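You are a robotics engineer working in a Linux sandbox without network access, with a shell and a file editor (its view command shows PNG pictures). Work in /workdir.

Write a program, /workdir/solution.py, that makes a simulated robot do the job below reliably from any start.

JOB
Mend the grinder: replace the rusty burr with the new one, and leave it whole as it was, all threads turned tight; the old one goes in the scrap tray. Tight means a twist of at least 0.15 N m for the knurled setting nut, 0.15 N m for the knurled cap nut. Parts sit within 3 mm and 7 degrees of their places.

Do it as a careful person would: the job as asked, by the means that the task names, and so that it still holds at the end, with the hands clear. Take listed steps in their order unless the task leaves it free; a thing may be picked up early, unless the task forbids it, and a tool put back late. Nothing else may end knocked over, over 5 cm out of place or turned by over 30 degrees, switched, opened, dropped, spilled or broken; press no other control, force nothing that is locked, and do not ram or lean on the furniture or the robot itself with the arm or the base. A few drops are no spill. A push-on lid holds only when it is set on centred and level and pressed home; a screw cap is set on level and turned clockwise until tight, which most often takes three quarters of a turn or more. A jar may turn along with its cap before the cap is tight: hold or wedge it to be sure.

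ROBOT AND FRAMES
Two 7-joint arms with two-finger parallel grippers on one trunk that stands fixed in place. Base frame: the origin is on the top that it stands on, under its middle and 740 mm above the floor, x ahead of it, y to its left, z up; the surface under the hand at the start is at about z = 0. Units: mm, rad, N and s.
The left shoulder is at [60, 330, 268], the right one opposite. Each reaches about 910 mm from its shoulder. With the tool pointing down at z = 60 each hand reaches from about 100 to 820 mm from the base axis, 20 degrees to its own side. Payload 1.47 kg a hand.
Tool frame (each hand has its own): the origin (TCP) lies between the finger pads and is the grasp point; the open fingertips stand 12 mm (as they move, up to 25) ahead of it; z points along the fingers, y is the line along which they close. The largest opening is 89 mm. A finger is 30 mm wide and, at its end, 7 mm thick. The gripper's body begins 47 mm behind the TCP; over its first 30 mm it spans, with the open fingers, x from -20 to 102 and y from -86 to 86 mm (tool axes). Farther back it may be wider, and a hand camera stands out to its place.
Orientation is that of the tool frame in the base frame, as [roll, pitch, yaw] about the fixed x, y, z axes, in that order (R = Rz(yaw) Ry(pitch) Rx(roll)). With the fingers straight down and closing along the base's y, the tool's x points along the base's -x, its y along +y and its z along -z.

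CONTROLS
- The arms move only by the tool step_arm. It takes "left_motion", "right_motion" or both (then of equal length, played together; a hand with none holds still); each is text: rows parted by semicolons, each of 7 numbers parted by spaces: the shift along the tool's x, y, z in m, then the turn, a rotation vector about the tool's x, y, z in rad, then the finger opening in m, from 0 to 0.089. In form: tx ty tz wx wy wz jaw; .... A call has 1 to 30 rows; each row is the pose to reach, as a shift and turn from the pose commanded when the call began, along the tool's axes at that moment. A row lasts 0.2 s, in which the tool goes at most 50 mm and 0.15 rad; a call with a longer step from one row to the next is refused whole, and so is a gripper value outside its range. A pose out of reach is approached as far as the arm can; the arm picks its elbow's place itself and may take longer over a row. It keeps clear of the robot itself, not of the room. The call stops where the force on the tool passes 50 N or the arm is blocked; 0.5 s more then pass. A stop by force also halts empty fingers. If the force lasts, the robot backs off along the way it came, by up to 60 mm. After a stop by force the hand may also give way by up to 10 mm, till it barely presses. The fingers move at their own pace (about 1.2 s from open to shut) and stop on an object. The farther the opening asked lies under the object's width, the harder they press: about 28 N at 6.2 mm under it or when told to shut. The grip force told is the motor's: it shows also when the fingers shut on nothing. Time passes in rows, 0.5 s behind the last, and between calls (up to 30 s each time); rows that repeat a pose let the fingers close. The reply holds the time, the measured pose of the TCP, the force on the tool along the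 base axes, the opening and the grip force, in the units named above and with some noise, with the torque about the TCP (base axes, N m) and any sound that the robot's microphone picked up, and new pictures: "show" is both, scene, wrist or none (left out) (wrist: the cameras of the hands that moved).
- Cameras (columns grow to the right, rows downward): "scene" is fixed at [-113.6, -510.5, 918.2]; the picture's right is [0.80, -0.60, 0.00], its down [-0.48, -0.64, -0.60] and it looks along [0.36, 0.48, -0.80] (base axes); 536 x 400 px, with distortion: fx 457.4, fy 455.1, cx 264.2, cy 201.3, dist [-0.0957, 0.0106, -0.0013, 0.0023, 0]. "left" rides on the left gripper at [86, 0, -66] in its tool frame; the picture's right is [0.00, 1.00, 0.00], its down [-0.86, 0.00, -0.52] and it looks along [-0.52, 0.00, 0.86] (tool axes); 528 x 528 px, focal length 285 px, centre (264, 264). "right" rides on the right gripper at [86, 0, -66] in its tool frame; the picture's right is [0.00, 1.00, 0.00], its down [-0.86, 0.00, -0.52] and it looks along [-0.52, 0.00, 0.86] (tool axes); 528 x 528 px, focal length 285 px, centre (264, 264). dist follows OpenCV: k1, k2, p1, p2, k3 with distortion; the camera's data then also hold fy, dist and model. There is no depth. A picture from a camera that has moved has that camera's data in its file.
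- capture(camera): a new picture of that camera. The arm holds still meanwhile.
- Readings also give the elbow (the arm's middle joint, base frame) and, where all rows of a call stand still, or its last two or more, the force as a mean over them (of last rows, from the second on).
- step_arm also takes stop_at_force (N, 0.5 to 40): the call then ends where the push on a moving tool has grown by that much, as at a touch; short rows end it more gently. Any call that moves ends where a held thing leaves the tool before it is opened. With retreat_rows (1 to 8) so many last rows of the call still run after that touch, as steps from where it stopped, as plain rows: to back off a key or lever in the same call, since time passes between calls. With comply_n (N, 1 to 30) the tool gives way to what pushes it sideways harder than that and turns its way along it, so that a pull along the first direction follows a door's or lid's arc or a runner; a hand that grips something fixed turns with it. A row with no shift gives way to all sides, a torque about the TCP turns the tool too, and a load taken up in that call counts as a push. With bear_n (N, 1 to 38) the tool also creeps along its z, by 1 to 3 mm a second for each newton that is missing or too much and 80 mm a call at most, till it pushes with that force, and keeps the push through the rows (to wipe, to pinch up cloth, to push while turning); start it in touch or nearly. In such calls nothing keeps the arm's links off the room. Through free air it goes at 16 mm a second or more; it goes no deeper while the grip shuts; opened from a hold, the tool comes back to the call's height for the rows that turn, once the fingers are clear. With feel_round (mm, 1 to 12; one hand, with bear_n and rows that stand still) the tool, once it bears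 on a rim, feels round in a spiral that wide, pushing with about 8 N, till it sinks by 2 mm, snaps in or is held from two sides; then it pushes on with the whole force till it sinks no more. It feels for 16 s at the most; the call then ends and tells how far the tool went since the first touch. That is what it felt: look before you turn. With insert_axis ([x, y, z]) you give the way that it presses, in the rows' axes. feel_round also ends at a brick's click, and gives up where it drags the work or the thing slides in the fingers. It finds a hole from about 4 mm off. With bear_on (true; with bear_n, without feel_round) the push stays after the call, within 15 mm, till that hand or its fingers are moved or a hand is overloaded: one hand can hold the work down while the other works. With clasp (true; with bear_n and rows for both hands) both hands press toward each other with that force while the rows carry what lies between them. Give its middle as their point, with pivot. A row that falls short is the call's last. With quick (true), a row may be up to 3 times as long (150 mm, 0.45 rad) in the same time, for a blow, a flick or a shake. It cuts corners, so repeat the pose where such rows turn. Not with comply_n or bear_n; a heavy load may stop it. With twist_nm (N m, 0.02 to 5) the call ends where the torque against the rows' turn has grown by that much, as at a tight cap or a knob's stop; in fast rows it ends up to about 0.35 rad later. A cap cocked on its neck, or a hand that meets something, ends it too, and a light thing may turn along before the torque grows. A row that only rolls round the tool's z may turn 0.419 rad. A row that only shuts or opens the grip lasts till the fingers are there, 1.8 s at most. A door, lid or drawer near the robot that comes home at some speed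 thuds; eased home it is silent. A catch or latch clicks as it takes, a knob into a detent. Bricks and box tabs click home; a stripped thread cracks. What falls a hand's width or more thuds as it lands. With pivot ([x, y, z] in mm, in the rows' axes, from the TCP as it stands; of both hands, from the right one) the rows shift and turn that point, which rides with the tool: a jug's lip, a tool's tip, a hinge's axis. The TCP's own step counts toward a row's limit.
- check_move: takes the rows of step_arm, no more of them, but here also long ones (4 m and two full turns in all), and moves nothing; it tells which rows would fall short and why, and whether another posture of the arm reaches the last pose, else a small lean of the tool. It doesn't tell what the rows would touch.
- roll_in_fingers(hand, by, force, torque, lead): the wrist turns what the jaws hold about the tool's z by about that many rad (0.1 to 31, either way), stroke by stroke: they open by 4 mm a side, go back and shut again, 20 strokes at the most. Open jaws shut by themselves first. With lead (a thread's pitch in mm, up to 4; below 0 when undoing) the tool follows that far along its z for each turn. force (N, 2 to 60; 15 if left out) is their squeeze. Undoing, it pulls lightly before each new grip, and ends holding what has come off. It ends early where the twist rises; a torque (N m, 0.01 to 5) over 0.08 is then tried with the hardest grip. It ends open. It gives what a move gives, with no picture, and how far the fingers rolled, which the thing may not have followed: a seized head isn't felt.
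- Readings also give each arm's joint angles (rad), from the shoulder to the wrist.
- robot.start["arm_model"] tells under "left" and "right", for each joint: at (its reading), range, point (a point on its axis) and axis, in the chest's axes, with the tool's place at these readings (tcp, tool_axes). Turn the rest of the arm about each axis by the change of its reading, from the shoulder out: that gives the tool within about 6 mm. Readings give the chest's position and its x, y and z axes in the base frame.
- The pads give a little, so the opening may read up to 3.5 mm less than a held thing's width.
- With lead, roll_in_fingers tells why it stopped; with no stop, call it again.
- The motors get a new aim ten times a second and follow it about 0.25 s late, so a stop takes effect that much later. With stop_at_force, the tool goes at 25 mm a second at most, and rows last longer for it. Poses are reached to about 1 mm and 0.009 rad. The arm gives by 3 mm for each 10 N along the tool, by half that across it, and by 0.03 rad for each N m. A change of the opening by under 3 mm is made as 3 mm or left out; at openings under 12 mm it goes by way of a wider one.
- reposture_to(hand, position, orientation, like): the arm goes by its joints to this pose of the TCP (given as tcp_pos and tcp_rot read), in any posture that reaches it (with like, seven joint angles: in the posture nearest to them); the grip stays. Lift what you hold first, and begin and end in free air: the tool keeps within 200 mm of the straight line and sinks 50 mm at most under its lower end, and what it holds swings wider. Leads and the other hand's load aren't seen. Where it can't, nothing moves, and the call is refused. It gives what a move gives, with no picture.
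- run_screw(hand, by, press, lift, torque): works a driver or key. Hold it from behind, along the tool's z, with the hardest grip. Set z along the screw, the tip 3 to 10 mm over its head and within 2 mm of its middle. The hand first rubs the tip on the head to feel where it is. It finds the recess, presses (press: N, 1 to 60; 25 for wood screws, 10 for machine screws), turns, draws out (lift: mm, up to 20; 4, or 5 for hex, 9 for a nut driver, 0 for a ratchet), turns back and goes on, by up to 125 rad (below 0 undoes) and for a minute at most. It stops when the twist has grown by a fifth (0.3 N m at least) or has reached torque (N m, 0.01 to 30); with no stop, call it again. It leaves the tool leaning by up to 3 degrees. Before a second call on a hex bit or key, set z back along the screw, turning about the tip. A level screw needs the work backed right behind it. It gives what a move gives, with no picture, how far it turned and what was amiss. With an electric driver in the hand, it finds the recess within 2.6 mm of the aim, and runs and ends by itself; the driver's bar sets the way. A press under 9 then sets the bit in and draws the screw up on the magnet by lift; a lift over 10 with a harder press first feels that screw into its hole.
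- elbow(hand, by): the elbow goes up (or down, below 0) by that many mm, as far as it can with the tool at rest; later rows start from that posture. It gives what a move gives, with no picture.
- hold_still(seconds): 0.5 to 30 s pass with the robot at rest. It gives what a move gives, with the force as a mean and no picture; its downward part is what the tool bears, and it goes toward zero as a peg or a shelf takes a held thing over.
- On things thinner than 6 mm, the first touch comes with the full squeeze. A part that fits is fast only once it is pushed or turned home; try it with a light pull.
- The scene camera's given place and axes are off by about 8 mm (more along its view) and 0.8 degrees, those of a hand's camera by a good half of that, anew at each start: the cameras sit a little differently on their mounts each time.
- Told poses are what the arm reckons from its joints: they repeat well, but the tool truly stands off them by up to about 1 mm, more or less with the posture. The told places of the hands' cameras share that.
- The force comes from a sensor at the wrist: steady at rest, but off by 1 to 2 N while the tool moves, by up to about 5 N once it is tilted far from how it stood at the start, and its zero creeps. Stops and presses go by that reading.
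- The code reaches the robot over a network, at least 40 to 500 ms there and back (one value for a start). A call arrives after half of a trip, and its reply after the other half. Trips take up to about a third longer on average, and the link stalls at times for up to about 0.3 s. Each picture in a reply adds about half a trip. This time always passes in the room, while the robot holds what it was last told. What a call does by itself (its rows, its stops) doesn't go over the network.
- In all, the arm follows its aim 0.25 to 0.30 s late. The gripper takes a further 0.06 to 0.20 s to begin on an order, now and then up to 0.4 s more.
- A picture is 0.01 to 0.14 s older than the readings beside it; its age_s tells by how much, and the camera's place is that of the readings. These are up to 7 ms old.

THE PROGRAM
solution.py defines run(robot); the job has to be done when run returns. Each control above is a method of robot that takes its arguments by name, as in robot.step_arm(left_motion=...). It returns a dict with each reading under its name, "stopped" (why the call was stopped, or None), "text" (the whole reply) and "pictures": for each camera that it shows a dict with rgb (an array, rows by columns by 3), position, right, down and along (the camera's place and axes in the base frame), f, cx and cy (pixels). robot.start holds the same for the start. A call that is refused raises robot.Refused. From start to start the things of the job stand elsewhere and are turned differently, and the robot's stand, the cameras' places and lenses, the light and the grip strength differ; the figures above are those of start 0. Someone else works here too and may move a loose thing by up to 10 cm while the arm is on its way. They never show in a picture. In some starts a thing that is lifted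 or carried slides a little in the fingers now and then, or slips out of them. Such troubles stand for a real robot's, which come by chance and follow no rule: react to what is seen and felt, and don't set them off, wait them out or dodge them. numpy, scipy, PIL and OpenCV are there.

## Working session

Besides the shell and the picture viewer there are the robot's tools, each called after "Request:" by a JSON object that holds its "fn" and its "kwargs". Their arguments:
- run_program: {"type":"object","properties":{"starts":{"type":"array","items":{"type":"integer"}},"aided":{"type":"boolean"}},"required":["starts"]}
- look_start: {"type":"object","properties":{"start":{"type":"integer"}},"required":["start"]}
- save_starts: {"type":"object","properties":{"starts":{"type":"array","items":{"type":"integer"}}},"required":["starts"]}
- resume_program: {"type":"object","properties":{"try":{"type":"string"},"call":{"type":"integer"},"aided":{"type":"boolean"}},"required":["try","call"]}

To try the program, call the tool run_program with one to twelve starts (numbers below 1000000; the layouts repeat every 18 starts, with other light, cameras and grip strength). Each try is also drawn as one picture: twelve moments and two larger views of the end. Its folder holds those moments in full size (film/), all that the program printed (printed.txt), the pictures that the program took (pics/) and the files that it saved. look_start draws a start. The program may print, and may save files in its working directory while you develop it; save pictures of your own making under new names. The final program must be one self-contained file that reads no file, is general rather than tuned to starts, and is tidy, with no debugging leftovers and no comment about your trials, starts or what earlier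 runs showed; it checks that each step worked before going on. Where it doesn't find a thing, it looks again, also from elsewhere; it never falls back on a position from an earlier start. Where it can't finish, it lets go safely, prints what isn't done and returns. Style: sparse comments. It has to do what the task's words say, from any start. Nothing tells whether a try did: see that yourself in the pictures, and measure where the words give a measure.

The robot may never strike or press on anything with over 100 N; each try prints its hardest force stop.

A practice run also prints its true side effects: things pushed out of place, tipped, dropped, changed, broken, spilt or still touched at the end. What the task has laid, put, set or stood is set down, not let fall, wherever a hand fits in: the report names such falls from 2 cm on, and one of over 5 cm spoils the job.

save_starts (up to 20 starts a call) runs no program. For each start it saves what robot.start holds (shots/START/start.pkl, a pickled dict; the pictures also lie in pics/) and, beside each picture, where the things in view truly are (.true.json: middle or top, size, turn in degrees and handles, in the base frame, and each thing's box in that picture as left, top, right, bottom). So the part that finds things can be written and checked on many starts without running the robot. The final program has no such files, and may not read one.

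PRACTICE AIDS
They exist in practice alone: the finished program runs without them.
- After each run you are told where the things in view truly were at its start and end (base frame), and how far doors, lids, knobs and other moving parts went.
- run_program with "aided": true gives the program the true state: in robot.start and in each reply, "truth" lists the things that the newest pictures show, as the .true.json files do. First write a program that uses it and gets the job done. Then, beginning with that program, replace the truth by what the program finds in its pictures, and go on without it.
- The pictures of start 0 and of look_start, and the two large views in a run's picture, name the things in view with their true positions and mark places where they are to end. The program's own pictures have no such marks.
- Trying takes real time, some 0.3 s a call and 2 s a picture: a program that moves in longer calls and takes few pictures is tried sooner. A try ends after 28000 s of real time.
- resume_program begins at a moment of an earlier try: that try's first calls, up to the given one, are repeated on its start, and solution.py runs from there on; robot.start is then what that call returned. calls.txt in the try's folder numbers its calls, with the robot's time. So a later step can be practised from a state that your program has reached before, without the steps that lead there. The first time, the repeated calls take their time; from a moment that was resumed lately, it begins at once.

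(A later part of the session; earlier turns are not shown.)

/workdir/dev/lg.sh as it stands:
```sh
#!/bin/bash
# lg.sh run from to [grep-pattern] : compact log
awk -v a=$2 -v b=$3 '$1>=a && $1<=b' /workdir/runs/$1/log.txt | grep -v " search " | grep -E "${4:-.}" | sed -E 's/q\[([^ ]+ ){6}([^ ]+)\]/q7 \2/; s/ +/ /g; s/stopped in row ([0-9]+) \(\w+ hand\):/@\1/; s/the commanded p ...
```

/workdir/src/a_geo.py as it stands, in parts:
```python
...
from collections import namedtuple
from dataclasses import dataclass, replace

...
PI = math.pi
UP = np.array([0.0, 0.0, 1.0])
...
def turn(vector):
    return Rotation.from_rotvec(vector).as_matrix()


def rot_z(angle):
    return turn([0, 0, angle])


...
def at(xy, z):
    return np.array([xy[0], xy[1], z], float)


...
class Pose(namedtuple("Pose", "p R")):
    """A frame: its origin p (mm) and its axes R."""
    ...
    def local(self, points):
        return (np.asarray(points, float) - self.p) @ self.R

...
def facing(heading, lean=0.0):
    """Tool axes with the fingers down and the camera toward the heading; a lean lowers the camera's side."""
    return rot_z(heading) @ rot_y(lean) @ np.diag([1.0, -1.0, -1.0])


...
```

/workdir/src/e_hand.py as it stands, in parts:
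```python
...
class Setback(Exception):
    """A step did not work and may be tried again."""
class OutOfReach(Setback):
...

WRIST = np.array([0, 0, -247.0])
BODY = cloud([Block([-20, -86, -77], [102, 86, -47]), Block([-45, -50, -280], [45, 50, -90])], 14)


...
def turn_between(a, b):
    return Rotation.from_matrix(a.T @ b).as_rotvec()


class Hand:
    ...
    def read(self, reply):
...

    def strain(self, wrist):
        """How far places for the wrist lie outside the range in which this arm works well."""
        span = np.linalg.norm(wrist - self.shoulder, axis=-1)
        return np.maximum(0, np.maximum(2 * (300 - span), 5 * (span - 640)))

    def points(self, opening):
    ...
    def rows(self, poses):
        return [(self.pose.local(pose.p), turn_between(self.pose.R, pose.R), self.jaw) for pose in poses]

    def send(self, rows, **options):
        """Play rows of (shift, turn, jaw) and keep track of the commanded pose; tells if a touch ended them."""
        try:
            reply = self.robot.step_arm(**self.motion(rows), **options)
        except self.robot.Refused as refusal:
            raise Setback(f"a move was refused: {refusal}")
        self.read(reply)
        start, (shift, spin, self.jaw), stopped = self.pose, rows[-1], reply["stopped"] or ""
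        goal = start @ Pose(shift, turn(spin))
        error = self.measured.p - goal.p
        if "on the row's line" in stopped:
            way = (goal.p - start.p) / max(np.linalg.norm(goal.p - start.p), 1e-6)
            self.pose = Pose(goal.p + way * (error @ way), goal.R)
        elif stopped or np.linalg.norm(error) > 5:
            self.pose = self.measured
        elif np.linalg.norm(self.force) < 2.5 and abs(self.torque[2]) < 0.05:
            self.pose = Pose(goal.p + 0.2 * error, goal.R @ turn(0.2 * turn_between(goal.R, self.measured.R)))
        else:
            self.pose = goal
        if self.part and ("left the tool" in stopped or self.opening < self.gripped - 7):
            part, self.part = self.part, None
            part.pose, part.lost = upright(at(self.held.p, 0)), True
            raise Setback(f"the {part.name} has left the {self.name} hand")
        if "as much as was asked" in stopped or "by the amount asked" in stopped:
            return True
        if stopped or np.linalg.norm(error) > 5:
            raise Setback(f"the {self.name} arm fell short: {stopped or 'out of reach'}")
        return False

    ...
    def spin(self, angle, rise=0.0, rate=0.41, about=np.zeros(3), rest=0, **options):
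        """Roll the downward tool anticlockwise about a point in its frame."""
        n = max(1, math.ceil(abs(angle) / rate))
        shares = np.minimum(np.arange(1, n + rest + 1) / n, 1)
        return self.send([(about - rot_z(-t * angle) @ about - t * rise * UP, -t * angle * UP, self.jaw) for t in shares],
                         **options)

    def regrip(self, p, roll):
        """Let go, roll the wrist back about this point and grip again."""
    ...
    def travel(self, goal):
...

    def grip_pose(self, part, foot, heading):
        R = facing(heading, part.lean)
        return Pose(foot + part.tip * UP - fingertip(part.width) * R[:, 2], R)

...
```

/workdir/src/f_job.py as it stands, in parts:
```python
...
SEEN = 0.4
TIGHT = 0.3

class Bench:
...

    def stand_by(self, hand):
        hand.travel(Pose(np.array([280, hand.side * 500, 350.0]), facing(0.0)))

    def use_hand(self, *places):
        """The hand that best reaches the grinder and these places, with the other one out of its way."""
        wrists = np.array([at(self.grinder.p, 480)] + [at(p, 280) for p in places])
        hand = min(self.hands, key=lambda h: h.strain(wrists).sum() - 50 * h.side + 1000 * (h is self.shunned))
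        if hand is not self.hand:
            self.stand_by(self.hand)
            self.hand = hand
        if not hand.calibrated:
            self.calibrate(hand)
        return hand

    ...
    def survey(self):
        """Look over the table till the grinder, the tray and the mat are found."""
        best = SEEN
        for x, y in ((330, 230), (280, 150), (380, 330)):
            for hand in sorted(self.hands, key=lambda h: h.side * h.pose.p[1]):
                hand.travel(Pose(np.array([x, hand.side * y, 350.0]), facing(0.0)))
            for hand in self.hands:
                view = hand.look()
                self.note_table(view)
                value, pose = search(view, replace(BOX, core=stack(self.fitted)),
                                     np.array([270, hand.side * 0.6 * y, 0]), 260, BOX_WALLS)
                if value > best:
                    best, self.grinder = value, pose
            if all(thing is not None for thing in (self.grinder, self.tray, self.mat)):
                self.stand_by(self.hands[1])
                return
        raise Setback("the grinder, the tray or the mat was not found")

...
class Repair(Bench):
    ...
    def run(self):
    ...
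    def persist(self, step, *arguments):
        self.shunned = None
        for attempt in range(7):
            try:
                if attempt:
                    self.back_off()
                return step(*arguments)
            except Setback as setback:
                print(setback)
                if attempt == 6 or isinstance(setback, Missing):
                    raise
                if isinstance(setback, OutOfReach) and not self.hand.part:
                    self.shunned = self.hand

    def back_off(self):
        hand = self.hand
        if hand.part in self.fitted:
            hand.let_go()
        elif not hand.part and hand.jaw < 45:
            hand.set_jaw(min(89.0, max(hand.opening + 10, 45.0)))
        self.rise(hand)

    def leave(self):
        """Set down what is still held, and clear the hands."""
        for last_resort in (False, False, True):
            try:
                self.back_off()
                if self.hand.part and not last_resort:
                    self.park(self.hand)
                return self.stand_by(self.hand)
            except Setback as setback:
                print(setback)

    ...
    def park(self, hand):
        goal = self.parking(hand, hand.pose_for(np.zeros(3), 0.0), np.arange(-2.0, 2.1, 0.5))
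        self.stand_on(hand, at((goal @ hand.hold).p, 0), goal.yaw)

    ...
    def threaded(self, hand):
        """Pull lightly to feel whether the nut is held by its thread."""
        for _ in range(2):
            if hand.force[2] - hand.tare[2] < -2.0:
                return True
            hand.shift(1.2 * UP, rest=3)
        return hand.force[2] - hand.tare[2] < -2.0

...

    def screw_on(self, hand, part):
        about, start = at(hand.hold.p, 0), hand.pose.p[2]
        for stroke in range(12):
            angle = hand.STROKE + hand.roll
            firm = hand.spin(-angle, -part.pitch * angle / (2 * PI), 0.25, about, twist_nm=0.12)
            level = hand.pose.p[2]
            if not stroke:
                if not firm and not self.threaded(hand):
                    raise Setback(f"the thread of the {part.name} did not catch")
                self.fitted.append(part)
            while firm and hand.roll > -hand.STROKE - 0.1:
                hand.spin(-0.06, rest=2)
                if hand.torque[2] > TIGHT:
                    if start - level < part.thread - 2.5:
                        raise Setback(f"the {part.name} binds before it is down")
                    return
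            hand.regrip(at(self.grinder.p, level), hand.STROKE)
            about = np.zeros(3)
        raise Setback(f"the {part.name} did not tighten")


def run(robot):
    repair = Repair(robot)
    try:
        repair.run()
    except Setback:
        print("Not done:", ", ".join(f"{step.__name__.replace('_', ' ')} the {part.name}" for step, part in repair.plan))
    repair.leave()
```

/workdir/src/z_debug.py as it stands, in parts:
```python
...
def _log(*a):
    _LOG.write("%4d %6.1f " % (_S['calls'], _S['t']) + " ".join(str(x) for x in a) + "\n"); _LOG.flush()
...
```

```bash
cd /workdir; cp -r src dev/src_012; python3 - <<'P'
import re
def sub(f,a,b,n=1):
    s=open(f).read(); assert s.count(a)>=1,(f,a); assert n is None or s.count(a)==n,(f,a,s.count(a)); open(f,'w').write(s.replace(a,b))
H='src/e_hand.py'; J='src/f_job.py'
sub(H,'''        return [(self.pose.local(pose.p), turn_between(self.pose.R, pose.R), self.jaw) for pose in poses]
''','''        """Rows for a run of poses, whose turns may add up to more than half a circle."""
        rows, last = [], np.zeros(3)
        for pose in poses:
            spin = turn_between(self.pose.R, pose.R)
            last = min(spin, spin * (1 - 2 * PI / (np.linalg.norm(spin) + 1e-9)), key=lambda v: np.linalg.norm(v - last))
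            rows.append((self.pose.local(pose.p), last, self.jaw))
        return rows
''')
sub(H,'''        error = self.measured.p - goal.p
''','''        error, slant = self.measured.p - goal.p, turn_between(goal.R, self.measured.R)
        short = np.linalg.norm(error) > 5 or np.linalg.norm(slant) > 0.08
''')
sub(H,"elif stopped or np.linalg.norm(error) > 5:","elif stopped or short:")
sub(H,"goal.R @ turn(0.2 * turn_between(goal.R, self.measured.R)))","goal.R @ turn(0.2 * slant))")
sub(H,'''        if stopped or np.linalg.norm(error) > 5:
            raise Setback(f"the {self.name} arm fell short: {stopped or 'out of reach'}")
''','''        if stopped:
            raise Setback(f"the {self.name} arm {stopped}")
        if short:
            raise OutOfReach(f"the {self.name} arm fell short")
''')
sub(H,'''        n = max(1, math.ceil(abs(angle) / rate))
        shares = np.minimum(np.arange(1, n + rest + 1) / n, 1)
        return self.send([(about - rot_z(-t * angle) @ about - t * rise * UP, -t * angle * UP, self.jaw) for t in shares],
                         **options)
''','''        calls = 1 + int(abs(angle) / rate / 26)
        n = 1 + int(abs(angle) / rate / calls)
        shares = np.minimum(np.arange(1, n + rest + 1) / n, 1) / calls
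        rows = [(about - rot_z(-t * angle) @ about - t * rise * UP, -t * angle * UP, self.jaw) for t in shares]
        return any(self.send(rows, **options) for _ in range(calls))
''')
sub(H,'''    def grip_pose(self''','''    def change_posture(self, control, **arguments):
        with suppress(self.robot.Refused):
            self.read(control(hand=self.name, **arguments))
            self.pose = self.measured

    def stand_by(self):
        """Go to the side with the elbow out, which turns the shoulder's housing out of the other hand's way."""
        place = [290.0, self.side * 480.0, 400.0]
        self.travel(Pose(np.array(place), facing(0.0)))
        self.change_posture(self.robot.reposture_to, position=place, orientation=[PI, 0, 0], like=ELBOW_OUT)

    def raise_elbow(self):
        self.change_posture(self.robot.elbow, by=300)

    def grip_pose(self''')
sub(H,"WRIST = np.array([0, 0, -247.0])\n","WRIST = np.array([0, 0, -247.0])\nELBOW_OUT = [1.2, -1.2, -1.0, 2.1, -1.0, 1.9, 0.0]\n")
sub('src/a_geo.py',"from dataclasses","from contextlib import suppress\nfrom dataclasses")
sub(J,'''    def stand_by(self, hand):
        hand.travel(Pose(np.array([280, hand.side * 500, 350.0]), facing(0.0)))

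''','')
sub(J,'''        hand = min(self.hands, key=lambda h: h.strain(wrists).sum() - 50 * h.side + 1000 * (h is self.shunned))
        if hand is not self.hand:
            self.stand_by(self.hand)
            self.hand = hand
''','''        hand = min(self.hands, key=lambda h: max(650, *h.span(wrists)) + 1000 * (h is self.shunned))
        if hand is not self.hand:
            self.hand.stand_by()
            self.hand = hand
            hand.raise_elbow()
''')
sub(H,'''    def strain(self, wrist):
        """How far places for the wrist lie outside the range in which this arm works well."""
        span = np.linalg.norm(wrist - self.shoulder, axis=-1)
        return np.maximum(0, np.maximum(2 * (300 - span), 5 * (span - 640)))
''','''    def span(self, wrist):
        return np.linalg.norm(wrist - self.shoulder, axis=-1)

    def strain(self, wrist):
        """How far a place for the wrist lies outside the range in which this arm works well."""
        return max(0, 2 * (300 - self.span(wrist)), 5 * (self.span(wrist) - 640))
''')
sub(J,"                self.stand_by(self.hands[1])\n","                self.hands[1].stand_by()\n                self.hands[0].raise_elbow()\n")
sub(J,"return self.stand_by(self.hand)","return self.hand.stand_by()")
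sub(J,'''                    self.back_off()
                return step(*arguments)''','''                    self.back_off()
                if self.hand is self.shunned and self.hand.part:
                    self.park(self.hand)
                return step(*arguments)''')
sub(J,"if isinstance(setback, OutOfReach) and not self.hand.part:","if isinstance(setback, OutOfReach):")
s=open(J).read(); i=s.index("    def screw_on("); j=s.index("\n\ndef run(robot)")
s=s[:i]+'''    def screw_on(self, hand, part):
        about, start = at(hand.hold.p, 0), hand.pose.p[2]
        for stroke in range(14):
            angle, rate = hand.STROKE + hand.roll, 0.25 if stroke < 5 else 0.1
            firm = hand.spin(-angle, -part.pitch * angle / (2 * PI), rate, about, twist_nm=0.1)
            level = hand.pose.p[2]
            if not stroke:
                if not firm and not self.threaded(hand):
                    raise Setback(f"the thread of the {part.name} did not catch")
                self.fitted.append(part)
            if firm and self.tighten(hand):
                if start - level < part.thread - 2.5:
                    raise Setback(f"the {part.name} binds before it is down")
                return
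            hand.regrip(at(self.grinder.p, level), hand.STROKE)
            about = np.zeros(3)
        raise Setback(f"the {part.name} did not tighten")

    def tighten(self, hand):
        """Turn in small steps, reading the twist at rest; where the fingers slip, a little less has to do."""
        most = 0.0
        for _ in range(16):
            if most > TIGHT or hand.roll < -hand.STROKE - 0.15:
                break
            hand.spin(-0.05, rest=2)
            most = max(most, hand.torque[2])
        return most > 0.8 * TIGHT
'''+s[j:]
s=s.replace("TIGHT = 0.3","TIGHT = 0.24")
open(J,'w').write(s)
P
cat > dev/x3.py <<'P'
def _yaws(hand, tag):
    hand.robot.capture(camera='scene'); T=dict(_S['truth']); hand.robot.capture(camera=hand.name); T.update(_S['truth'])
    g=lambda n: T.get(n,{}).get('yaw')
    _log('YAW', tag, 'tool %.1f Tz %.2f'%(math.degrees(hand.measured.yaw),hand.torque[2]), 'nut',g('knurled setting nut'),'cap',g('knurled cap nut'),'crank',g('grinder crank'),'hop',g('brass hopper'),'base',g('hand grinder'))
_tighten=Repair.tighten; _spin=Hand.spin
def _spin2(self,*a,**k):
    r=_spin(self,*a,**k)
    if _S.get('tight') or (len(a)>2 and a[2]==0.1): _yaws(self,'step' if _S.get('tight') else 'stroke')
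    return r
Hand.spin=_spin2
def _tighten2(self,hand):
    _S['tight']=True
    try: return _tighten(self,hand)
    finally: _S['tight']=False
Repair.tighten=_tighten2
P
dev/build.sh dev/x3.py
```

```text
1550 solution.py
```

Request:
{"fn": "run_program", "kwargs": {"starts": [0,10,14,3,13,5], "aided": true}}

```text
start 0: the program ran to its end; ended at 908 s after 434 calls; force stops 0; side effects: none; picture: runs/015_start0/film.png
truly, at the start (base frame, mm): hand grinder middle [170.0, -125.0, 91.0], turned -117.0 degrees; new burr middle [265.0, -378.0, 23.0], turned -90.0 degrees; spacer sleeve middle [170.0, -125.0, 122.0], turned -117.0 degrees; brass hopper middle [170.0, -125.0, 114.0], turned -117.0 degrees; grinder crank middle [153.0, -159.0, 175.0], turned -117.0 degrees; knurled setting nut middle [170.0, -125.0, 152.0], turned -117.0 degrees; knurled cap nut middle [170.0, -125.0, 180.0], turned -117.0 degrees; rusty burr middle [170.0, -125.0, 97.0], turned -117.0 degrees; mill scrap top [263.0, 219.0, 4.0], turned -103.0 degrees; leaflet middle [542.0, -87.0, 133.0], turned -92.0 degrees; spares mat middle [265.0, -378.0, 3.0], turned -90.0 degrees; checked napkin middle [498.0, -454.0, 22.0], its own corners [[586.0, -397.0, 1.0], [525.0, -505.0, 1.0], [519.0, -530.0, 1.0], [391.0, -335.0, 1.0]], 26% lying open
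truly, at the end (base frame, mm): hand grinder middle [170.0, -125.0, 91.0], turned -117.0 degrees; new burr middle [170.0, -125.0, 97.0], turned 36.0 degrees; spacer sleeve middle [171.0, -125.0, 122.0], turned -18.0 degrees; brass hopper middle [170.0, -126.0, 114.0], turned -117.0 degrees; grinder crank middle [148.0, -154.0, 175.0], turned -128.0 degrees; knurled setting nut middle [170.0, -125.0, 152.0], turned -53.0 degrees; knurled cap nut middle [170.0, -125.0, 180.0], turned -56.0 degrees; rusty burr middle [266.0, 215.0, 21.0], turned -52.0 degrees; mill scrap top [263.0, 219.0, 4.0], turned -103.0 degrees; spares mat middle [265.0, -378.0, 3.0], turned -90.0 degrees; checked napkin middle [498.0, -454.0, 22.0], its own corners [[586.0, -397.0, 1.0], [525.0, -505.0, 1.0], [519.0, -530.0, 1.0], [391.0, -335.0, 1.0]], 26% lying open
truly, parts that move: hand grinder drawer slides from 0 (shut) to 60 (open) mm: 0 at the start, 0 to 0 on the way, 0 at the end
end t908 calls 434

start 10: the program ran to its end; ended at 841 s after 391 calls; force stops 0; side effects: none; picture: runs/015_start10/film.png
truly, at the start (base frame, mm): hand grinder middle [356.0, 129.0, 91.0], turned -93.0 degrees; new burr middle [315.0, -228.0, 23.0], turned -90.0 degrees; spacer sleeve middle [356.0, 129.0, 122.0], turned -93.0 degrees; brass hopper middle [356.0, 129.0, 114.0], turned -93.0 degrees; grinder crank middle [354.0, 92.0, 175.0], turned -93.0 degrees; knurled setting nut middle [356.0, 129.0, 152.0], turned -93.0 degrees; knurled cap nut middle [356.0, 129.0, 180.0], turned -93.0 degrees; rusty burr middle [356.0, 129.0, 97.0], turned -93.0 degrees; mill scrap top [315.0, 352.0, 4.0], turned -90.0 degrees; leaflet middle [580.0, 52.0, 133.0],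 turned -86.0 degrees; hand grinder drawer middle [339.0, 130.0, 28.0], slid to 0.0 (shut 0.0, open 60.0); scrap tray middle [315.0, 352.0, 15.0], turned -90.0 degrees
truly, at the end (base frame, mm): hand grinder middle [356.0, 129.0, 91.0], turned -93.0 degrees; new burr middle [356.0, 128.0, 97.0], turned 43.0 degrees; spacer sleeve middle [356.0, 129.0, 122.0], turned -102.0 degrees; brass hopper middle [356.0, 128.0, 114.0], turned -93.0 degrees; grinder crank middle [351.0, 92.0, 175.0], turned -99.0 degrees; knurled setting nut middle [356.0, 129.0, 152.0], turned -157.0 degrees; knurled cap nut middle [356.0, 129.0, 180.0], turned 179.0 degrees; rusty burr middle [315.0, 352.0, 21.0], turned -54.0 degrees; mill scrap top [315.0, 352.0, 4.0], turned -90.0 degrees; scrap tray middle [315.0, 352.0, 15.0], turned -90.0 degrees
truly, parts that move: hand grinder drawer slides from 0 (shut) to 60 (open) mm: 0 at the start, 0 to 0 on the way, 0 at the end
end t841 calls 391

start 14: the program ran to its end; ended at 1015 s after 452 calls; force stops 0; side effects: none; picture: runs/015_start14/film.png
truly, at the start (base frame, mm): hand grinder middle [243.0, -184.0, 91.0], turned -117.0 degrees; new burr middle [315.0, -428.0, 23.0], turned -90.0 degrees; spacer sleeve middle [243.0, -184.0, 122.0], turned -117.0 degrees; brass hopper middle [243.0, -184.0, 114.0], turned -117.0 degrees; grinder crank middle [226.0, -218.0, 175.0], turned -117.0 degrees; knurled setting nut middle [243.0, -184.0, 152.0], turned -117.0 degrees; knurled cap nut middle [243.0, -184.0, 180.0], turned -117.0 degrees; rusty burr middle [243.0, -184.0, 97.0], turned -117.0 degrees; mill scrap top [309.0, 141.0, 4.0], turned -86.0 degrees; leaflet middle [571.0, -115.0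, 133.0], turned -96.0 degrees; hand grinder drawer middle [228.0, -177.0, 28.0], slid to -0.0 (shut 0.0, open 60.0); scrap tray middle [309.0, 141.0, 15.0], turned -86.0 degrees; checked napkin middle [548.0, -504.0, 22.0], its own corners [[637.0, -446.0, 1.0], [575.0, -555.0, 1.0], [569.0, -580.0, 1.0], [441.0, -385.0, 1.0]], 26% lying open; spares mat middle [315.0, -428.0, 3.0], turned -90.0 degrees; yellow t-shirt middle [563.0, 241.0, 32.0], its own corners (two of the hem, then the upper outer ends) [[484.0, 237.0, 1.0], [556.0, 245.0, 1.0], [612.0, 143.0, 1.0], [508.0, 318.0, 1.0]], the middle of its top edge [647.0, 219.0, 5.0], 21% lying open
truly, at the end (base frame, mm): hand grinder middle [242.0, -185.0, 91.0], turned -117.0 degrees; new burr middle [243.0, -185.0, 97.0], turned 107.0 degrees; spacer sleeve middle [243.0, -185.0, 122.0], turned -93.0 degrees; brass hopper middle [243.0, -185.0, 114.0], turned -118.0 degrees; grinder crank middle [223.0, -216.0, 175.0], turned -123.0 degrees; knurled setting nut middle [242.0, -185.0, 152.0], turned -110.0 degrees; knurled cap nut middle [242.0, -185.0, 180.0], turned -115.0 degrees; rusty burr middle [314.0, 137.0, 21.0], turned -133.0 degrees; mill scrap top [309.0, 141.0, 4.0], turned -86.0 degrees; spares mat middle [315.0, -428.0, 3.0], turned -90.0 degrees
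truly, parts that move: hand grinder drawer slides from 0 (shut) to 60 (open) mm: -0 at the start, -0 to -0 on the way, 0 at the end
c349 t801 put_on crank the crank does not sit in its place
end t1015 calls 452

start 3: the program ran to its end; ended at 876 s after 430 calls; force stops 0; side effects: none; picture: runs/015_start3/film.png
truly, at the start (base frame, mm): hand grinder middle [200.0, -173.0, 91.0], turned -32.0 degrees; new burr middle [265.0, -378.0, 23.0], turned -90.0 degrees; spacer sleeve middle [200.0, -173.0, 122.0], turned -32.0 degrees; brass hopper middle [200.0, -173.0, 114.0], turned -32.0 degrees; grinder crank middle [231.0, -192.0, 175.0], turned -32.0 degrees; knurled setting nut middle [200.0, -173.0, 152.0], turned -32.0 degrees; knurled cap nut middle [200.0, -173.0, 180.0], turned -32.0 degrees; rusty burr middle [200.0, -173.0, 97.0], turned -32.0 degrees; mill scrap top [263.0, 184.0, 4.0], turned -74.0 degrees; leaflet middle [553.0, -61.0, 133.0], turned -88.0 degrees; hand grinder drawer middle [191.0, -187.0, 28.0], slid to -0.0 (shut 0.0, open 60.0); spares mat middle [265.0, -378.0, 3.0], turned -90.0 degrees; checked napkin middle [498.0, -454.0, 22.0], its own corners [[586.0, -397.0, 1.0], [525.0, -505.0, 1.0], [519.0, -530.0, 1.0], [391.0, -335.0, 1.0]], 26% lying open
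truly, at the end (base frame, mm): hand grinder middle [200.0, -172.0, 91.0], turned -32.0 degrees; new burr middle [201.0, -172.0, 97.0], turned -113.0 degrees; spacer sleeve middle [201.0, -173.0, 122.0], turned -33.0 degrees; brass hopper middle [201.0, -173.0, 114.0], turned -30.0 degrees; grinder crank middle [231.0, -193.0, 175.0], turned -34.0 degrees; knurled setting nut middle [200.0, -172.0, 152.0], turned 9.0 degrees; knurled cap nut middle [200.0, -172.0, 180.0], turned -11.0 degrees; rusty burr middle [264.0, 182.0, 21.0], turned 6.0 degrees; mill scrap top [263.0, 184.0, 4.0], turned -74.0 degrees; spares mat middle [265.0, -378.0, 3.0], turned -90.0 degrees; checked napkin middle [498.0, -454.0, 22.0], its own corners [[586.0, -397.0, 1.0], [525.0, -505.0, 1.0], [519.0, -530.0, 1.0], [391.0, -335.0, 1.0]], 26% lying open
truly, parts that move: hand grinder drawer slides from 0 (shut) to 60 (open) mm: -0 at the start, -0 to -0 on the way, 0 at the end
c333 t650 put_on crank the crank has left the left hand
end t876 calls 430

start 13: the program ran to its end; ended at 642 s after 314 calls; force stops 0; side effects: none; picture: runs/015_start13/film.png
truly, at the start (base frame, mm): hand grinder middle [177.0, 126.0, 91.0], turned -34.0 degrees; new burr middle [215.0, -178.0, 23.0], turned -90.0 degrees; spacer sleeve middle [177.0, 126.0, 122.0], turned -34.0 degrees; brass hopper middle [177.0, 126.0, 114.0], turned -34.0 degrees; grinder crank middle [208.0, 105.0, 175.0], turned -34.0 degrees; knurled setting nut middle [177.0, 126.0, 152.0], turned -34.0 degrees; knurled cap nut middle [177.0, 126.0, 180.0], turned -34.0 degrees; rusty burr middle [177.0, 126.0, 97.0], turned -34.0 degrees; mill scrap top [210.0, 431.0, 4.0], turned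 -87.0 degrees; leaflet middle [509.0, 352.0, 753.0], turned -90.0 degrees; leaflet middle [471.0, 110.0, 133.0], turned -80.0 degrees; scrap tray middle [210.0, 431.0, 15.0], turned -87.0 degrees; hand grinder drawer middle [168.0, 112.0, 28.0], slid to 0.0 (shut 0.0, open 60.0)
truly, at the end (base frame, mm): hand grinder middle [177.0, 126.0, 91.0], turned -34.0 degrees; new burr middle [177.0, 126.0, 97.0], turned -8.0 degrees; brass hopper middle [178.0, 125.0, 114.0], turned -33.0 degrees; grinder crank middle [269.0, -11.0, 18.0], turned -58.0 degrees; knurled setting nut middle [180.0, 22.0, 6.0], turned -87.0 degrees; knurled cap nut middle [149.0, 0.0, 10.0], turned -177.0 degrees; rusty burr middle [212.0, 430.0, 21.0], turned 56.0 degrees; mill scrap top [210.0, 431.0, 4.0], turned -87.0 degrees; leaflet middle [509.0, 352.0, 753.0], turned -90.0 degrees; scrap tray middle [210.0, 431.0, 15.0], turned -87.0 degrees; yellow t-shirt middle [463.0, 491.0, 32.0], its own corners (two of the hem, then the upper outer ends) [[384.0, 487.0, 1.0], [456.0, 495.0, 1.0], [512.0, 393.0, 1.0], [408.0, 568.0, 1.0]], the middle of its top edge [547.0, 469.0, 5.0], 21% lying open
truly, parts that move: hand grinder drawer slides from 0 (shut) to 60 (open) mm: 0 at the start, 0 to 0 on the way, 0 at the end
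c266 t538 put_on setting nut the fingers met something on their way
c273 t552 put_on setting nut the fingers met something on their way
c280 t567 put_on setting nut the fingers met something on their way
c287 t581 put_on setting nut the fingers met something on their way
c294 t596 put_on setting nut the fingers met something on their way
c301 t610 put_on setting nut the fingers met something on their way
c308 t625 put_on setting nut the fingers met something on their way
c308 t625 put_on setting nut Not done: put on the setting nut, put on the crank, put on the cap nut
end t642 calls 314

start 5: the program ran to its end; ended at 1162 s after 495 calls; force stops 1, the hardest at 50 N; side effects: none; picture: runs/015_start5/film.png
truly, at the start (base frame, mm): hand grinder middle [352.0, 159.0, 91.0], turned -72.0 degrees; new burr middle [265.0, -178.0, 23.0], turned -90.0 degrees; spacer sleeve middle [352.0, 159.0, 122.0], turned -72.0 degrees; brass hopper middle [352.0, 159.0, 114.0], turned -72.0 degrees; grinder crank middle [364.0, 124.0, 175.0], turned -72.0 degrees; knurled setting nut middle [352.0, 159.0, 152.0], turned -72.0 degrees; knurled cap nut middle [352.0, 159.0, 180.0], turned -72.0 degrees; rusty burr middle [352.0, 159.0, 97.0], turned -72.0 degrees; mill scrap top [256.0, 375.0, 4.0], turned -71.0 degrees; scrap tray middle [256.0, 375.0, 15.0], turned -71.0 degrees; leaflet middle [548.0, 82.0, 133.0], turned -88.0 degrees; hand grinder drawer middle [336.0, 154.0, 28.0], slid to 0.0 (shut 0.0, open 60.0); yellow t-shirt middle [513.0, 491.0, 32.0], its own corners (two of the hem, then the upper outer ends) [[434.0, 487.0, 1.0], [506.0, 495.0, 1.0], [562.0, 393.0, 1.0], [459.0, 568.0, 1.0]], the middle of its top edge [597.0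, 469.0, 5.0], 21% lying open
truly, at the end (base frame, mm): hand grinder middle [353.0, 159.0, 91.0], turned -72.0 degrees; new burr middle [354.0, 159.0, 97.0], turned -70.0 degrees; spacer sleeve middle [353.0, 159.0, 122.0], turned -59.0 degrees; brass hopper middle [354.0, 159.0, 114.0], turned -72.0 degrees; grinder crank middle [361.0, 124.0, 175.0], turned -78.0 degrees; knurled setting nut middle [353.0, 159.0, 152.0], turned -179.0 degrees; knurled cap nut middle [353.0, 159.0, 180.0], turned 150.0 degrees; rusty burr middle [259.0, 375.0, 21.0], turned 5.0 degrees; mill scrap top [256.0, 375.0, 4.0], turned -71.0 degrees; scrap tray middle [256.0, 375.0, 15.0], turned -71.0 degrees; yellow t-shirt middle [513.0, 491.0, 32.0], its own corners (two of the hem, then the upper outer ends) [[434.0, 487.0, 1.0], [506.0, 495.0, 1.0], [562.0, 393.0, 1.0], [459.0, 568.0, 1.0]], the middle of its top edge [597.0, 469.0, 5.0], 21% lying open
truly, parts that move: hand grinder drawer slides from 0 (shut) to 60 (open) mm: 0 at the start, 0 to 0 on the way, 0 at the end
c336 t734 put_on crank the crank has left the left hand
c374 t868 put_on crank the left arm stopped in row 10 (left hand): the force on the tool passed its limit at 50 N (the readings are from after the stop); the commanded pose is now the measured one
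end t1162 calls 495
```

```bash
cd /workdir; for s in 0 10 14 3 5; do echo == $s; grep -E "YAW|== screw_on" runs/015_start$s/log.txt | sed -E 's/^ *[0-9]+ +[0-9.]+ //; s/YAW //; s/ hop.*base/ b/; s/tool //' | awk '/screw_on/{c=($3=="cap"); printf "\n%s: ",$3; next} {if(c) printf "%s %s T%s c%s k%s | ",substr($1,3,1),$2,$4,$8,$10; else printf "%s %s T%s n%s | ",substr($1,3,1),$2,$4,$6}'; echo; done
```

```text
== 0

setting: r 121.1 T0.02 n-155.0 | r -166.6 T-0.05 n-38.0 | e -169.0 T0.05 n-41.0 | e -172.2 T0.02 n-41.0 | e -175.0 T0.07 n-42.0 | e -177.7 T0.11 n-44.0 | e 179.6 T0.11 n-46.0 | e 176.7 T0.15 n-49.0 | e 174.0 T0.14 n-50.0 | e 171.0 T0.27 n-53.0 | 
cap: r 122.0 T0.03 c-157.0 k-126.0 | r -159.5 T-0.07 c-40.0 k-127.0 | e -161.8 T0.09 c-42.0 k-127.0 | e -164.6 T0.08 c-45.0 k-127.0 | e -167.6 T0.11 c-48.0 k-127.0 | e -170.2 T0.12 c-50.0 k-127.0 | e -173.2 T0.12 c-51.0 k-127.0 | e -176.1 T0.12 c-51.0 k-127.0 | e -179.2 T0.02 c-51.0 k-127.0 | e 177.9 T0.03 c-51.0 k-128.0 | e 175.2 T0.11 c-51.0 k-128.0 | e 172.5 T0.12 c-52.0 k-128.0 | e 169.5 T0.15 c-54.0 k-128.0 | e 166.9 T0.25 c-56.0 k-128.0 | 
== 10

setting: r 178.2 T0.03 n-180.0 | r 177.4 T0.02 n-127.0 | r 105.0 T-0.09 n-149.0 | e 102.8 T0.16 n-151.0 | e 100.0 T0.22 n-154.0 | e 97.2 T0.31 n-156.0 | 
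cap: r -179.2 T-0.01 c-165.0 k-96.0 | r -179.7 T0.01 c-105.0 k-98.0 | r 62.5 T-0.07 c-164.0 k-98.0 | e 59.9 T0.08 c-167.0 k-98.0 | e 56.9 T0.08 c-169.0 k-98.0 | e 54.2 T0.11 c-172.0 k-98.0 | e 51.2 T0.12 c-174.0 k-98.0 | e 48.4 T0.15 c-176.0 k-98.0 | e 45.6 T0.17 c-179.0 k-98.0 | e 43.1 T0.25 c180.0 k-99.0 | 
== 14

setting: r 126.3 T0.01 n-139.0 | r 126.3 T0.01 n-84.0 | r 56.6 T-0.11 n-99.0 | e 54.4 T0.09 n-101.0 | e 51.3 T0.12 n-104.0 | e 48.5 T0.17 n-107.0 | e 45.7 T0.32 n-110.0 | 
cap: r 125.2 T0.01 c-125.0 k-120.0 | r 125.1 T0.02 c-69.0 k-121.0 | r 41.5 T-0.08 c-96.0 k-121.0 | e 38.9 T0.06 c-98.0 k-121.0 | e 35.8 T0.07 c-101.0 k-121.0 | e 33.2 T0.11 c-103.0 k-121.0 | e 30.4 T0.09 c-105.0 k-121.0 | e 27.5 T0.15 c-108.0 k-121.0 | e 24.8 T0.10 c-110.0 k-122.0 | e 21.8 T0.23 c-112.0 k-122.0 | e 19.4 T0.23 c-114.0 k-122.0 | e 16.2 T0.25 c-115.0 k-123.0 | 
== 3

setting: r 120.4 T0.01 n15.0 | r 119.9 T-0.01 n75.0 | r 8.7 T-0.07 n24.0 | e 6.4 T0.09 n21.0 | e 3.5 T0.15 n18.0 | e 0.5 T0.21 n16.0 | e -2.3 T0.18 n13.0 | e -4.9 T0.20 n11.0 | e -7.7 T0.38 n9.0 | 
cap: r 121.9 T0.02 c-56.0 k-33.0 | r 128.8 T-0.03 c-2.0 k-34.0 | e 126.1 T0.09 c-5.0 k-34.0 | e 123.6 T0.17 c-8.0 k-34.0 | e 120.7 T0.25 c-11.0 k-34.0 | 
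== 5

setting: r -176.6 T0.04 n-175.0 | r -176.6 T0.00 n-117.0 | r 75.7 T-0.08 n-166.0 | e 73.4 T0.10 n-169.0 | e 70.3 T0.14 n-172.0 | e 67.9 T0.21 n-174.0 | e 64.8 T0.23 n-176.0 | e 62.1 T0.17 n-176.0 | e 59.1 T0.14 n-177.0 | e 56.3 T0.12 n-177.0 | e 53.1 T0.01 n-177.0 | e 50.5 T0.04 n-177.0 | e 47.6 T0.15 n-177.0 | e 44.9 T0.28 n-179.0 | 
cap: r 176.0 T0.03 c162.0 k-77.0 | r 175.8 T0.04 c-139.0 k-78.0 | r 54.9 T-0.06 c161.0 k-78.0 | e 52.7 T0.08 c159.0 k-78.0 | e 49.9 T0.13 c156.0 k-78.0 | e 46.8 T0.16 c153.0 k-78.0 | e 44.3 T0.27 c151.0 k-78.0 | 
```

```bash
cd /workdir; dev/lg.sh 015_start13 258 268 . 170; grep -E "parking|spot" runs/015_start13/log.txt | sed -E 's/ +/ /g' | cut -c1-140 | head -12; echo; dev/lg.sh 015_start14 338 350 . 170
```

```text
 258 528.4 mv l 2 [-0. 0. -61.7] 0.00 -> [180.3,21.4,233] q7 0.33 F [-0.6 0.4 -0.2] Tz 0.01 o 88.8 
 259 529.7 mv l 3 [0. 0. 0.] 1.20 -> [180.8,21.7,232.3] q7 -0.75 F [-0.5 0.5 -0.2] Tz 0.0 o 88.8 
 260 531.8 mv l 7 [-0. 0. 151.7] -0.00 -> [180.4,22.2,80.4] q7 -0.70 F [-0.4 0.6 -0.1] Tz 0.0 o 88.8 
 261 531.8 look 039_l [180.4 22.2 80.4]
 261 531.8 guesses n317 0.85 [180. 22.] t1 | 0.36 [180. 22.] t90 | 0.22 [188. 14.] t0 TRUE[[180,22] y-87.0 t0 z[0,11]]
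 261 531.8 guesses n317 0.52 [180. 22.] t1 | 0.38 [178. 17.] t90 TRUE[[180,22] y-87.0 t0 z[0,11]]
 261 531.8 inspect setting nut True [180.3 21.8 0. ] y-2.0 t0.0 mid [180.3 21.8 0. ] TRUE[[180,22] y-87.0 t0 z[0,11]]
 261 531.8 == pick_up setting nut
 262 531.8 heading_at left setting nut tw -0.6 crowd 328
 263 534.1 mv l 2 [0.1 0.2 9. ] 0.00 -> [180.6,21.8,72.1] q7 -0.69 F [-0.5 0.4 0.1] Tz 0.0 o 52.0 
 264 534.1 look 040_l [180.6 21.8 72.1]
 264 534.1 spot setting nut True [180.5 21.6 0. ] y-0.0 t0.0 TRUE[[180,22] y-87.0 t0 z[0,11]]
 265 535.9 mv l 4 [0.1 -0.1 0. ] 0.00 -> [180.6,21.8,72.2] q7 -0.69 F [-0.4 0.5 0.1] Tz 0.0 o 52.0 
 266 538.0 mv l 10 [0. 0. 45.1] 0.00 -> [180.9,21.4,48.1] q7 -0.65 F [-0.2 0.1 0.7] Tz 0.0 o 52.0 @7 touch
 266 538.0 !! the fingers met something on their way
 266 538.0 == back_off 
 267 542.7 mv l 20 [0. -0. -99.7] 0.00 -> [180.3,21.4,147.8] q7 -0.74 F [-0.4 0.5 -0.1] Tz 0.0 o 52.0 
 268 546.8 mv l 17 [-0.1 -0. -84.7] 0.00 -> [180.6,21.5,232.4] q7 -0.75 F [-0.4 0.5 0.1] Tz 0.0 o 52.0 
 268 546.8 == put_on setting nut
 268 546.8 == pick_up setting nut
 65 162.1 parking cap nut [150. -0.1 27.4] tw -0.5 crowd 0
 75 176.7 spot cap nut True [149.7 -0.6 0. ] y0.0 t0.0 TRUE[[149.0, 0.0] y-177.0 t0 z[0.0, 20.0]]
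 85 192.0 parking crank [250.2 19.7 28. ] tw 0.0 crowd 0
 93 204.0 spot crank True [249.6 20.5 0. ] y-57.9 t0.0 TRUE[[269.0, -11.0] y-58.0 t0 z[0.0, 35.0]]
 131 309.7 parking setting nut [209.6 -39.9 26.9] tw 0.5 crowd 0
 141 324.2 spot setting nut True [209.8 -39.9 0. ] y0.0 t0.0 TRUE[[209.0, -40.0] y-94.0 t0 z[0.0, 11.0]]
 150 342.3 parking hopper [310.5 79.9 78.1] tw -1.0 crowd 0
 158 356.1 spot hopper True [310.3 80.2 0. ] y-102.2 t0.0 TRUE[[310.0, 80.0] y-102.0 t0 z[0.0, 67.0]]
 166 372.7 parking spacer sleeve [130. -80.1 28. ] tw 0.0 crowd 0
 174 384.6 spot spacer sleeve True [130.1 -80.2 0. ] y-0.0 t0.0 TRUE[[130.0, -80.0] y-58.0 t0 z[0.0, 16.0]]
 195 420.9 spot rusty burr True [211.6 429.9 4. ] y0.0 t0.0 TRUE[[212.0, 430.0] y56.0 t0 z[4.0, 38.0]]
 198 427.8 spot new burr True [ 215.5 -178.3 6. ] y0.0 t0.0 TRUE[[215.0, -178.0] y-90.0 t0 z[6.0, 40.0]]

 338 782.3 mv l 9 [-0. -0.1 44.9] -0.00 -> [129.3,-120.6,27.6] q7 -1.64 F [0.8 0.5 -1.5] Tz -0.01 o 42.0 
 339 784.5 mv l 3 [0. 0. 0.] 0.00 -> [129.3,-120.4,27.7] q7 -1.64 F [1. 0.3 -0.9] Tz -0.01 o 22.0 
 340 785.9 mv l 2 [-0. 0. -15.] 0.00 -> [129.9,-120.8,42.4] q7 -1.67 F [0.9 0.2 -1.7] Tz -0.01 o 22.0 
 340 785.9 == slip_on crank
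 341 787.8 mv l 5 [-0.2 0.3 -191.2] 0.00 -> [129.7,-120.2,234] q7 -2.05 F [1.3 0.5 -2. ] Tz -0.02 o 22.0 
 342 789.5 mv l 4 [0. 0. 0.] -1.40 -> [129.9,-120.2,234.3] q7 -0.67 F [0.9 0.5 -1.9] Tz -0.02 o 22.0 
 343 791.8 mv l 7 [9.1 -130.2 0.3] -0.00 -> [244,-185.3,233.2] q7 -0.57 F [0.8 0.5 -1.7] Tz -0.01 o 22.0 
 344 791.8 look 043_l [244. -185.3 233.2]
 344 791.8 check_hold crank True hold [-0.9 -0.1 27.4] 0.65 world [244.5 -184.5 205.7] y-115.1 t0.5 TRUE[[228,-218] y-115.0 t0 z[206,241]]
 344 791.8 check_grinder [243.4 -184.3 -0. ] y62.6 t0.0 TRUE[[242,-185] y-117.0 t0 z[0,181]]
 345 794.8 mv l 4 [-0. 0.3 21.1] 0.01 -> [243.5,-184.2,212.3] q7 -0.57 F [1. 0.2 -1.5] Tz -0.01 o 22.0 
 346 797.9 mv l 11 [-0. -0. 33.] 0.00 -> [242.7,-185.1,185.6] q7 -0.55 F [0.4 0.4 -0.5] Tz 0.0 o 22.0 @11 touch
 347 799.8 mv l 3 [0. 0. 0.] 0.00 -> [242.7,-185.1,185.6] q7 -0.55 F [0.6 0.4 -0.9] Tz 0.0 o 40.0 
 348 801.3 mv l 3 [0. 0. -46.9] 0.00 -> [243.1,-185.3,232.7] q7 -0.58 F [1. 0.4 -1. ] Tz -0.02 o 40.0 
 348 801.3 == verify crank
 349 801.3 look 044_l [243.1 -185.3 232.7]
 349 801.3 check_grinder [243.3 -184.3 -0. ] y62.8 t0.0 TRUE[[242,-185] y-117.0 t0 z[0,181]]
 349 801.3 on_grinder crank 161.5 TRUE[[226,-219] y-116.0 t8 z[149,197]]
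 349 801.3 !! the crank does not sit in its place
 349 801.3 == back_off 
 350 804.4 mv l 3 [0. 0. 0.] 0.00 -> [243,-185.3,232.3] q7 -0.58 F [1. 0.4 -1.1] Tz -0.01 o 50.0 
```

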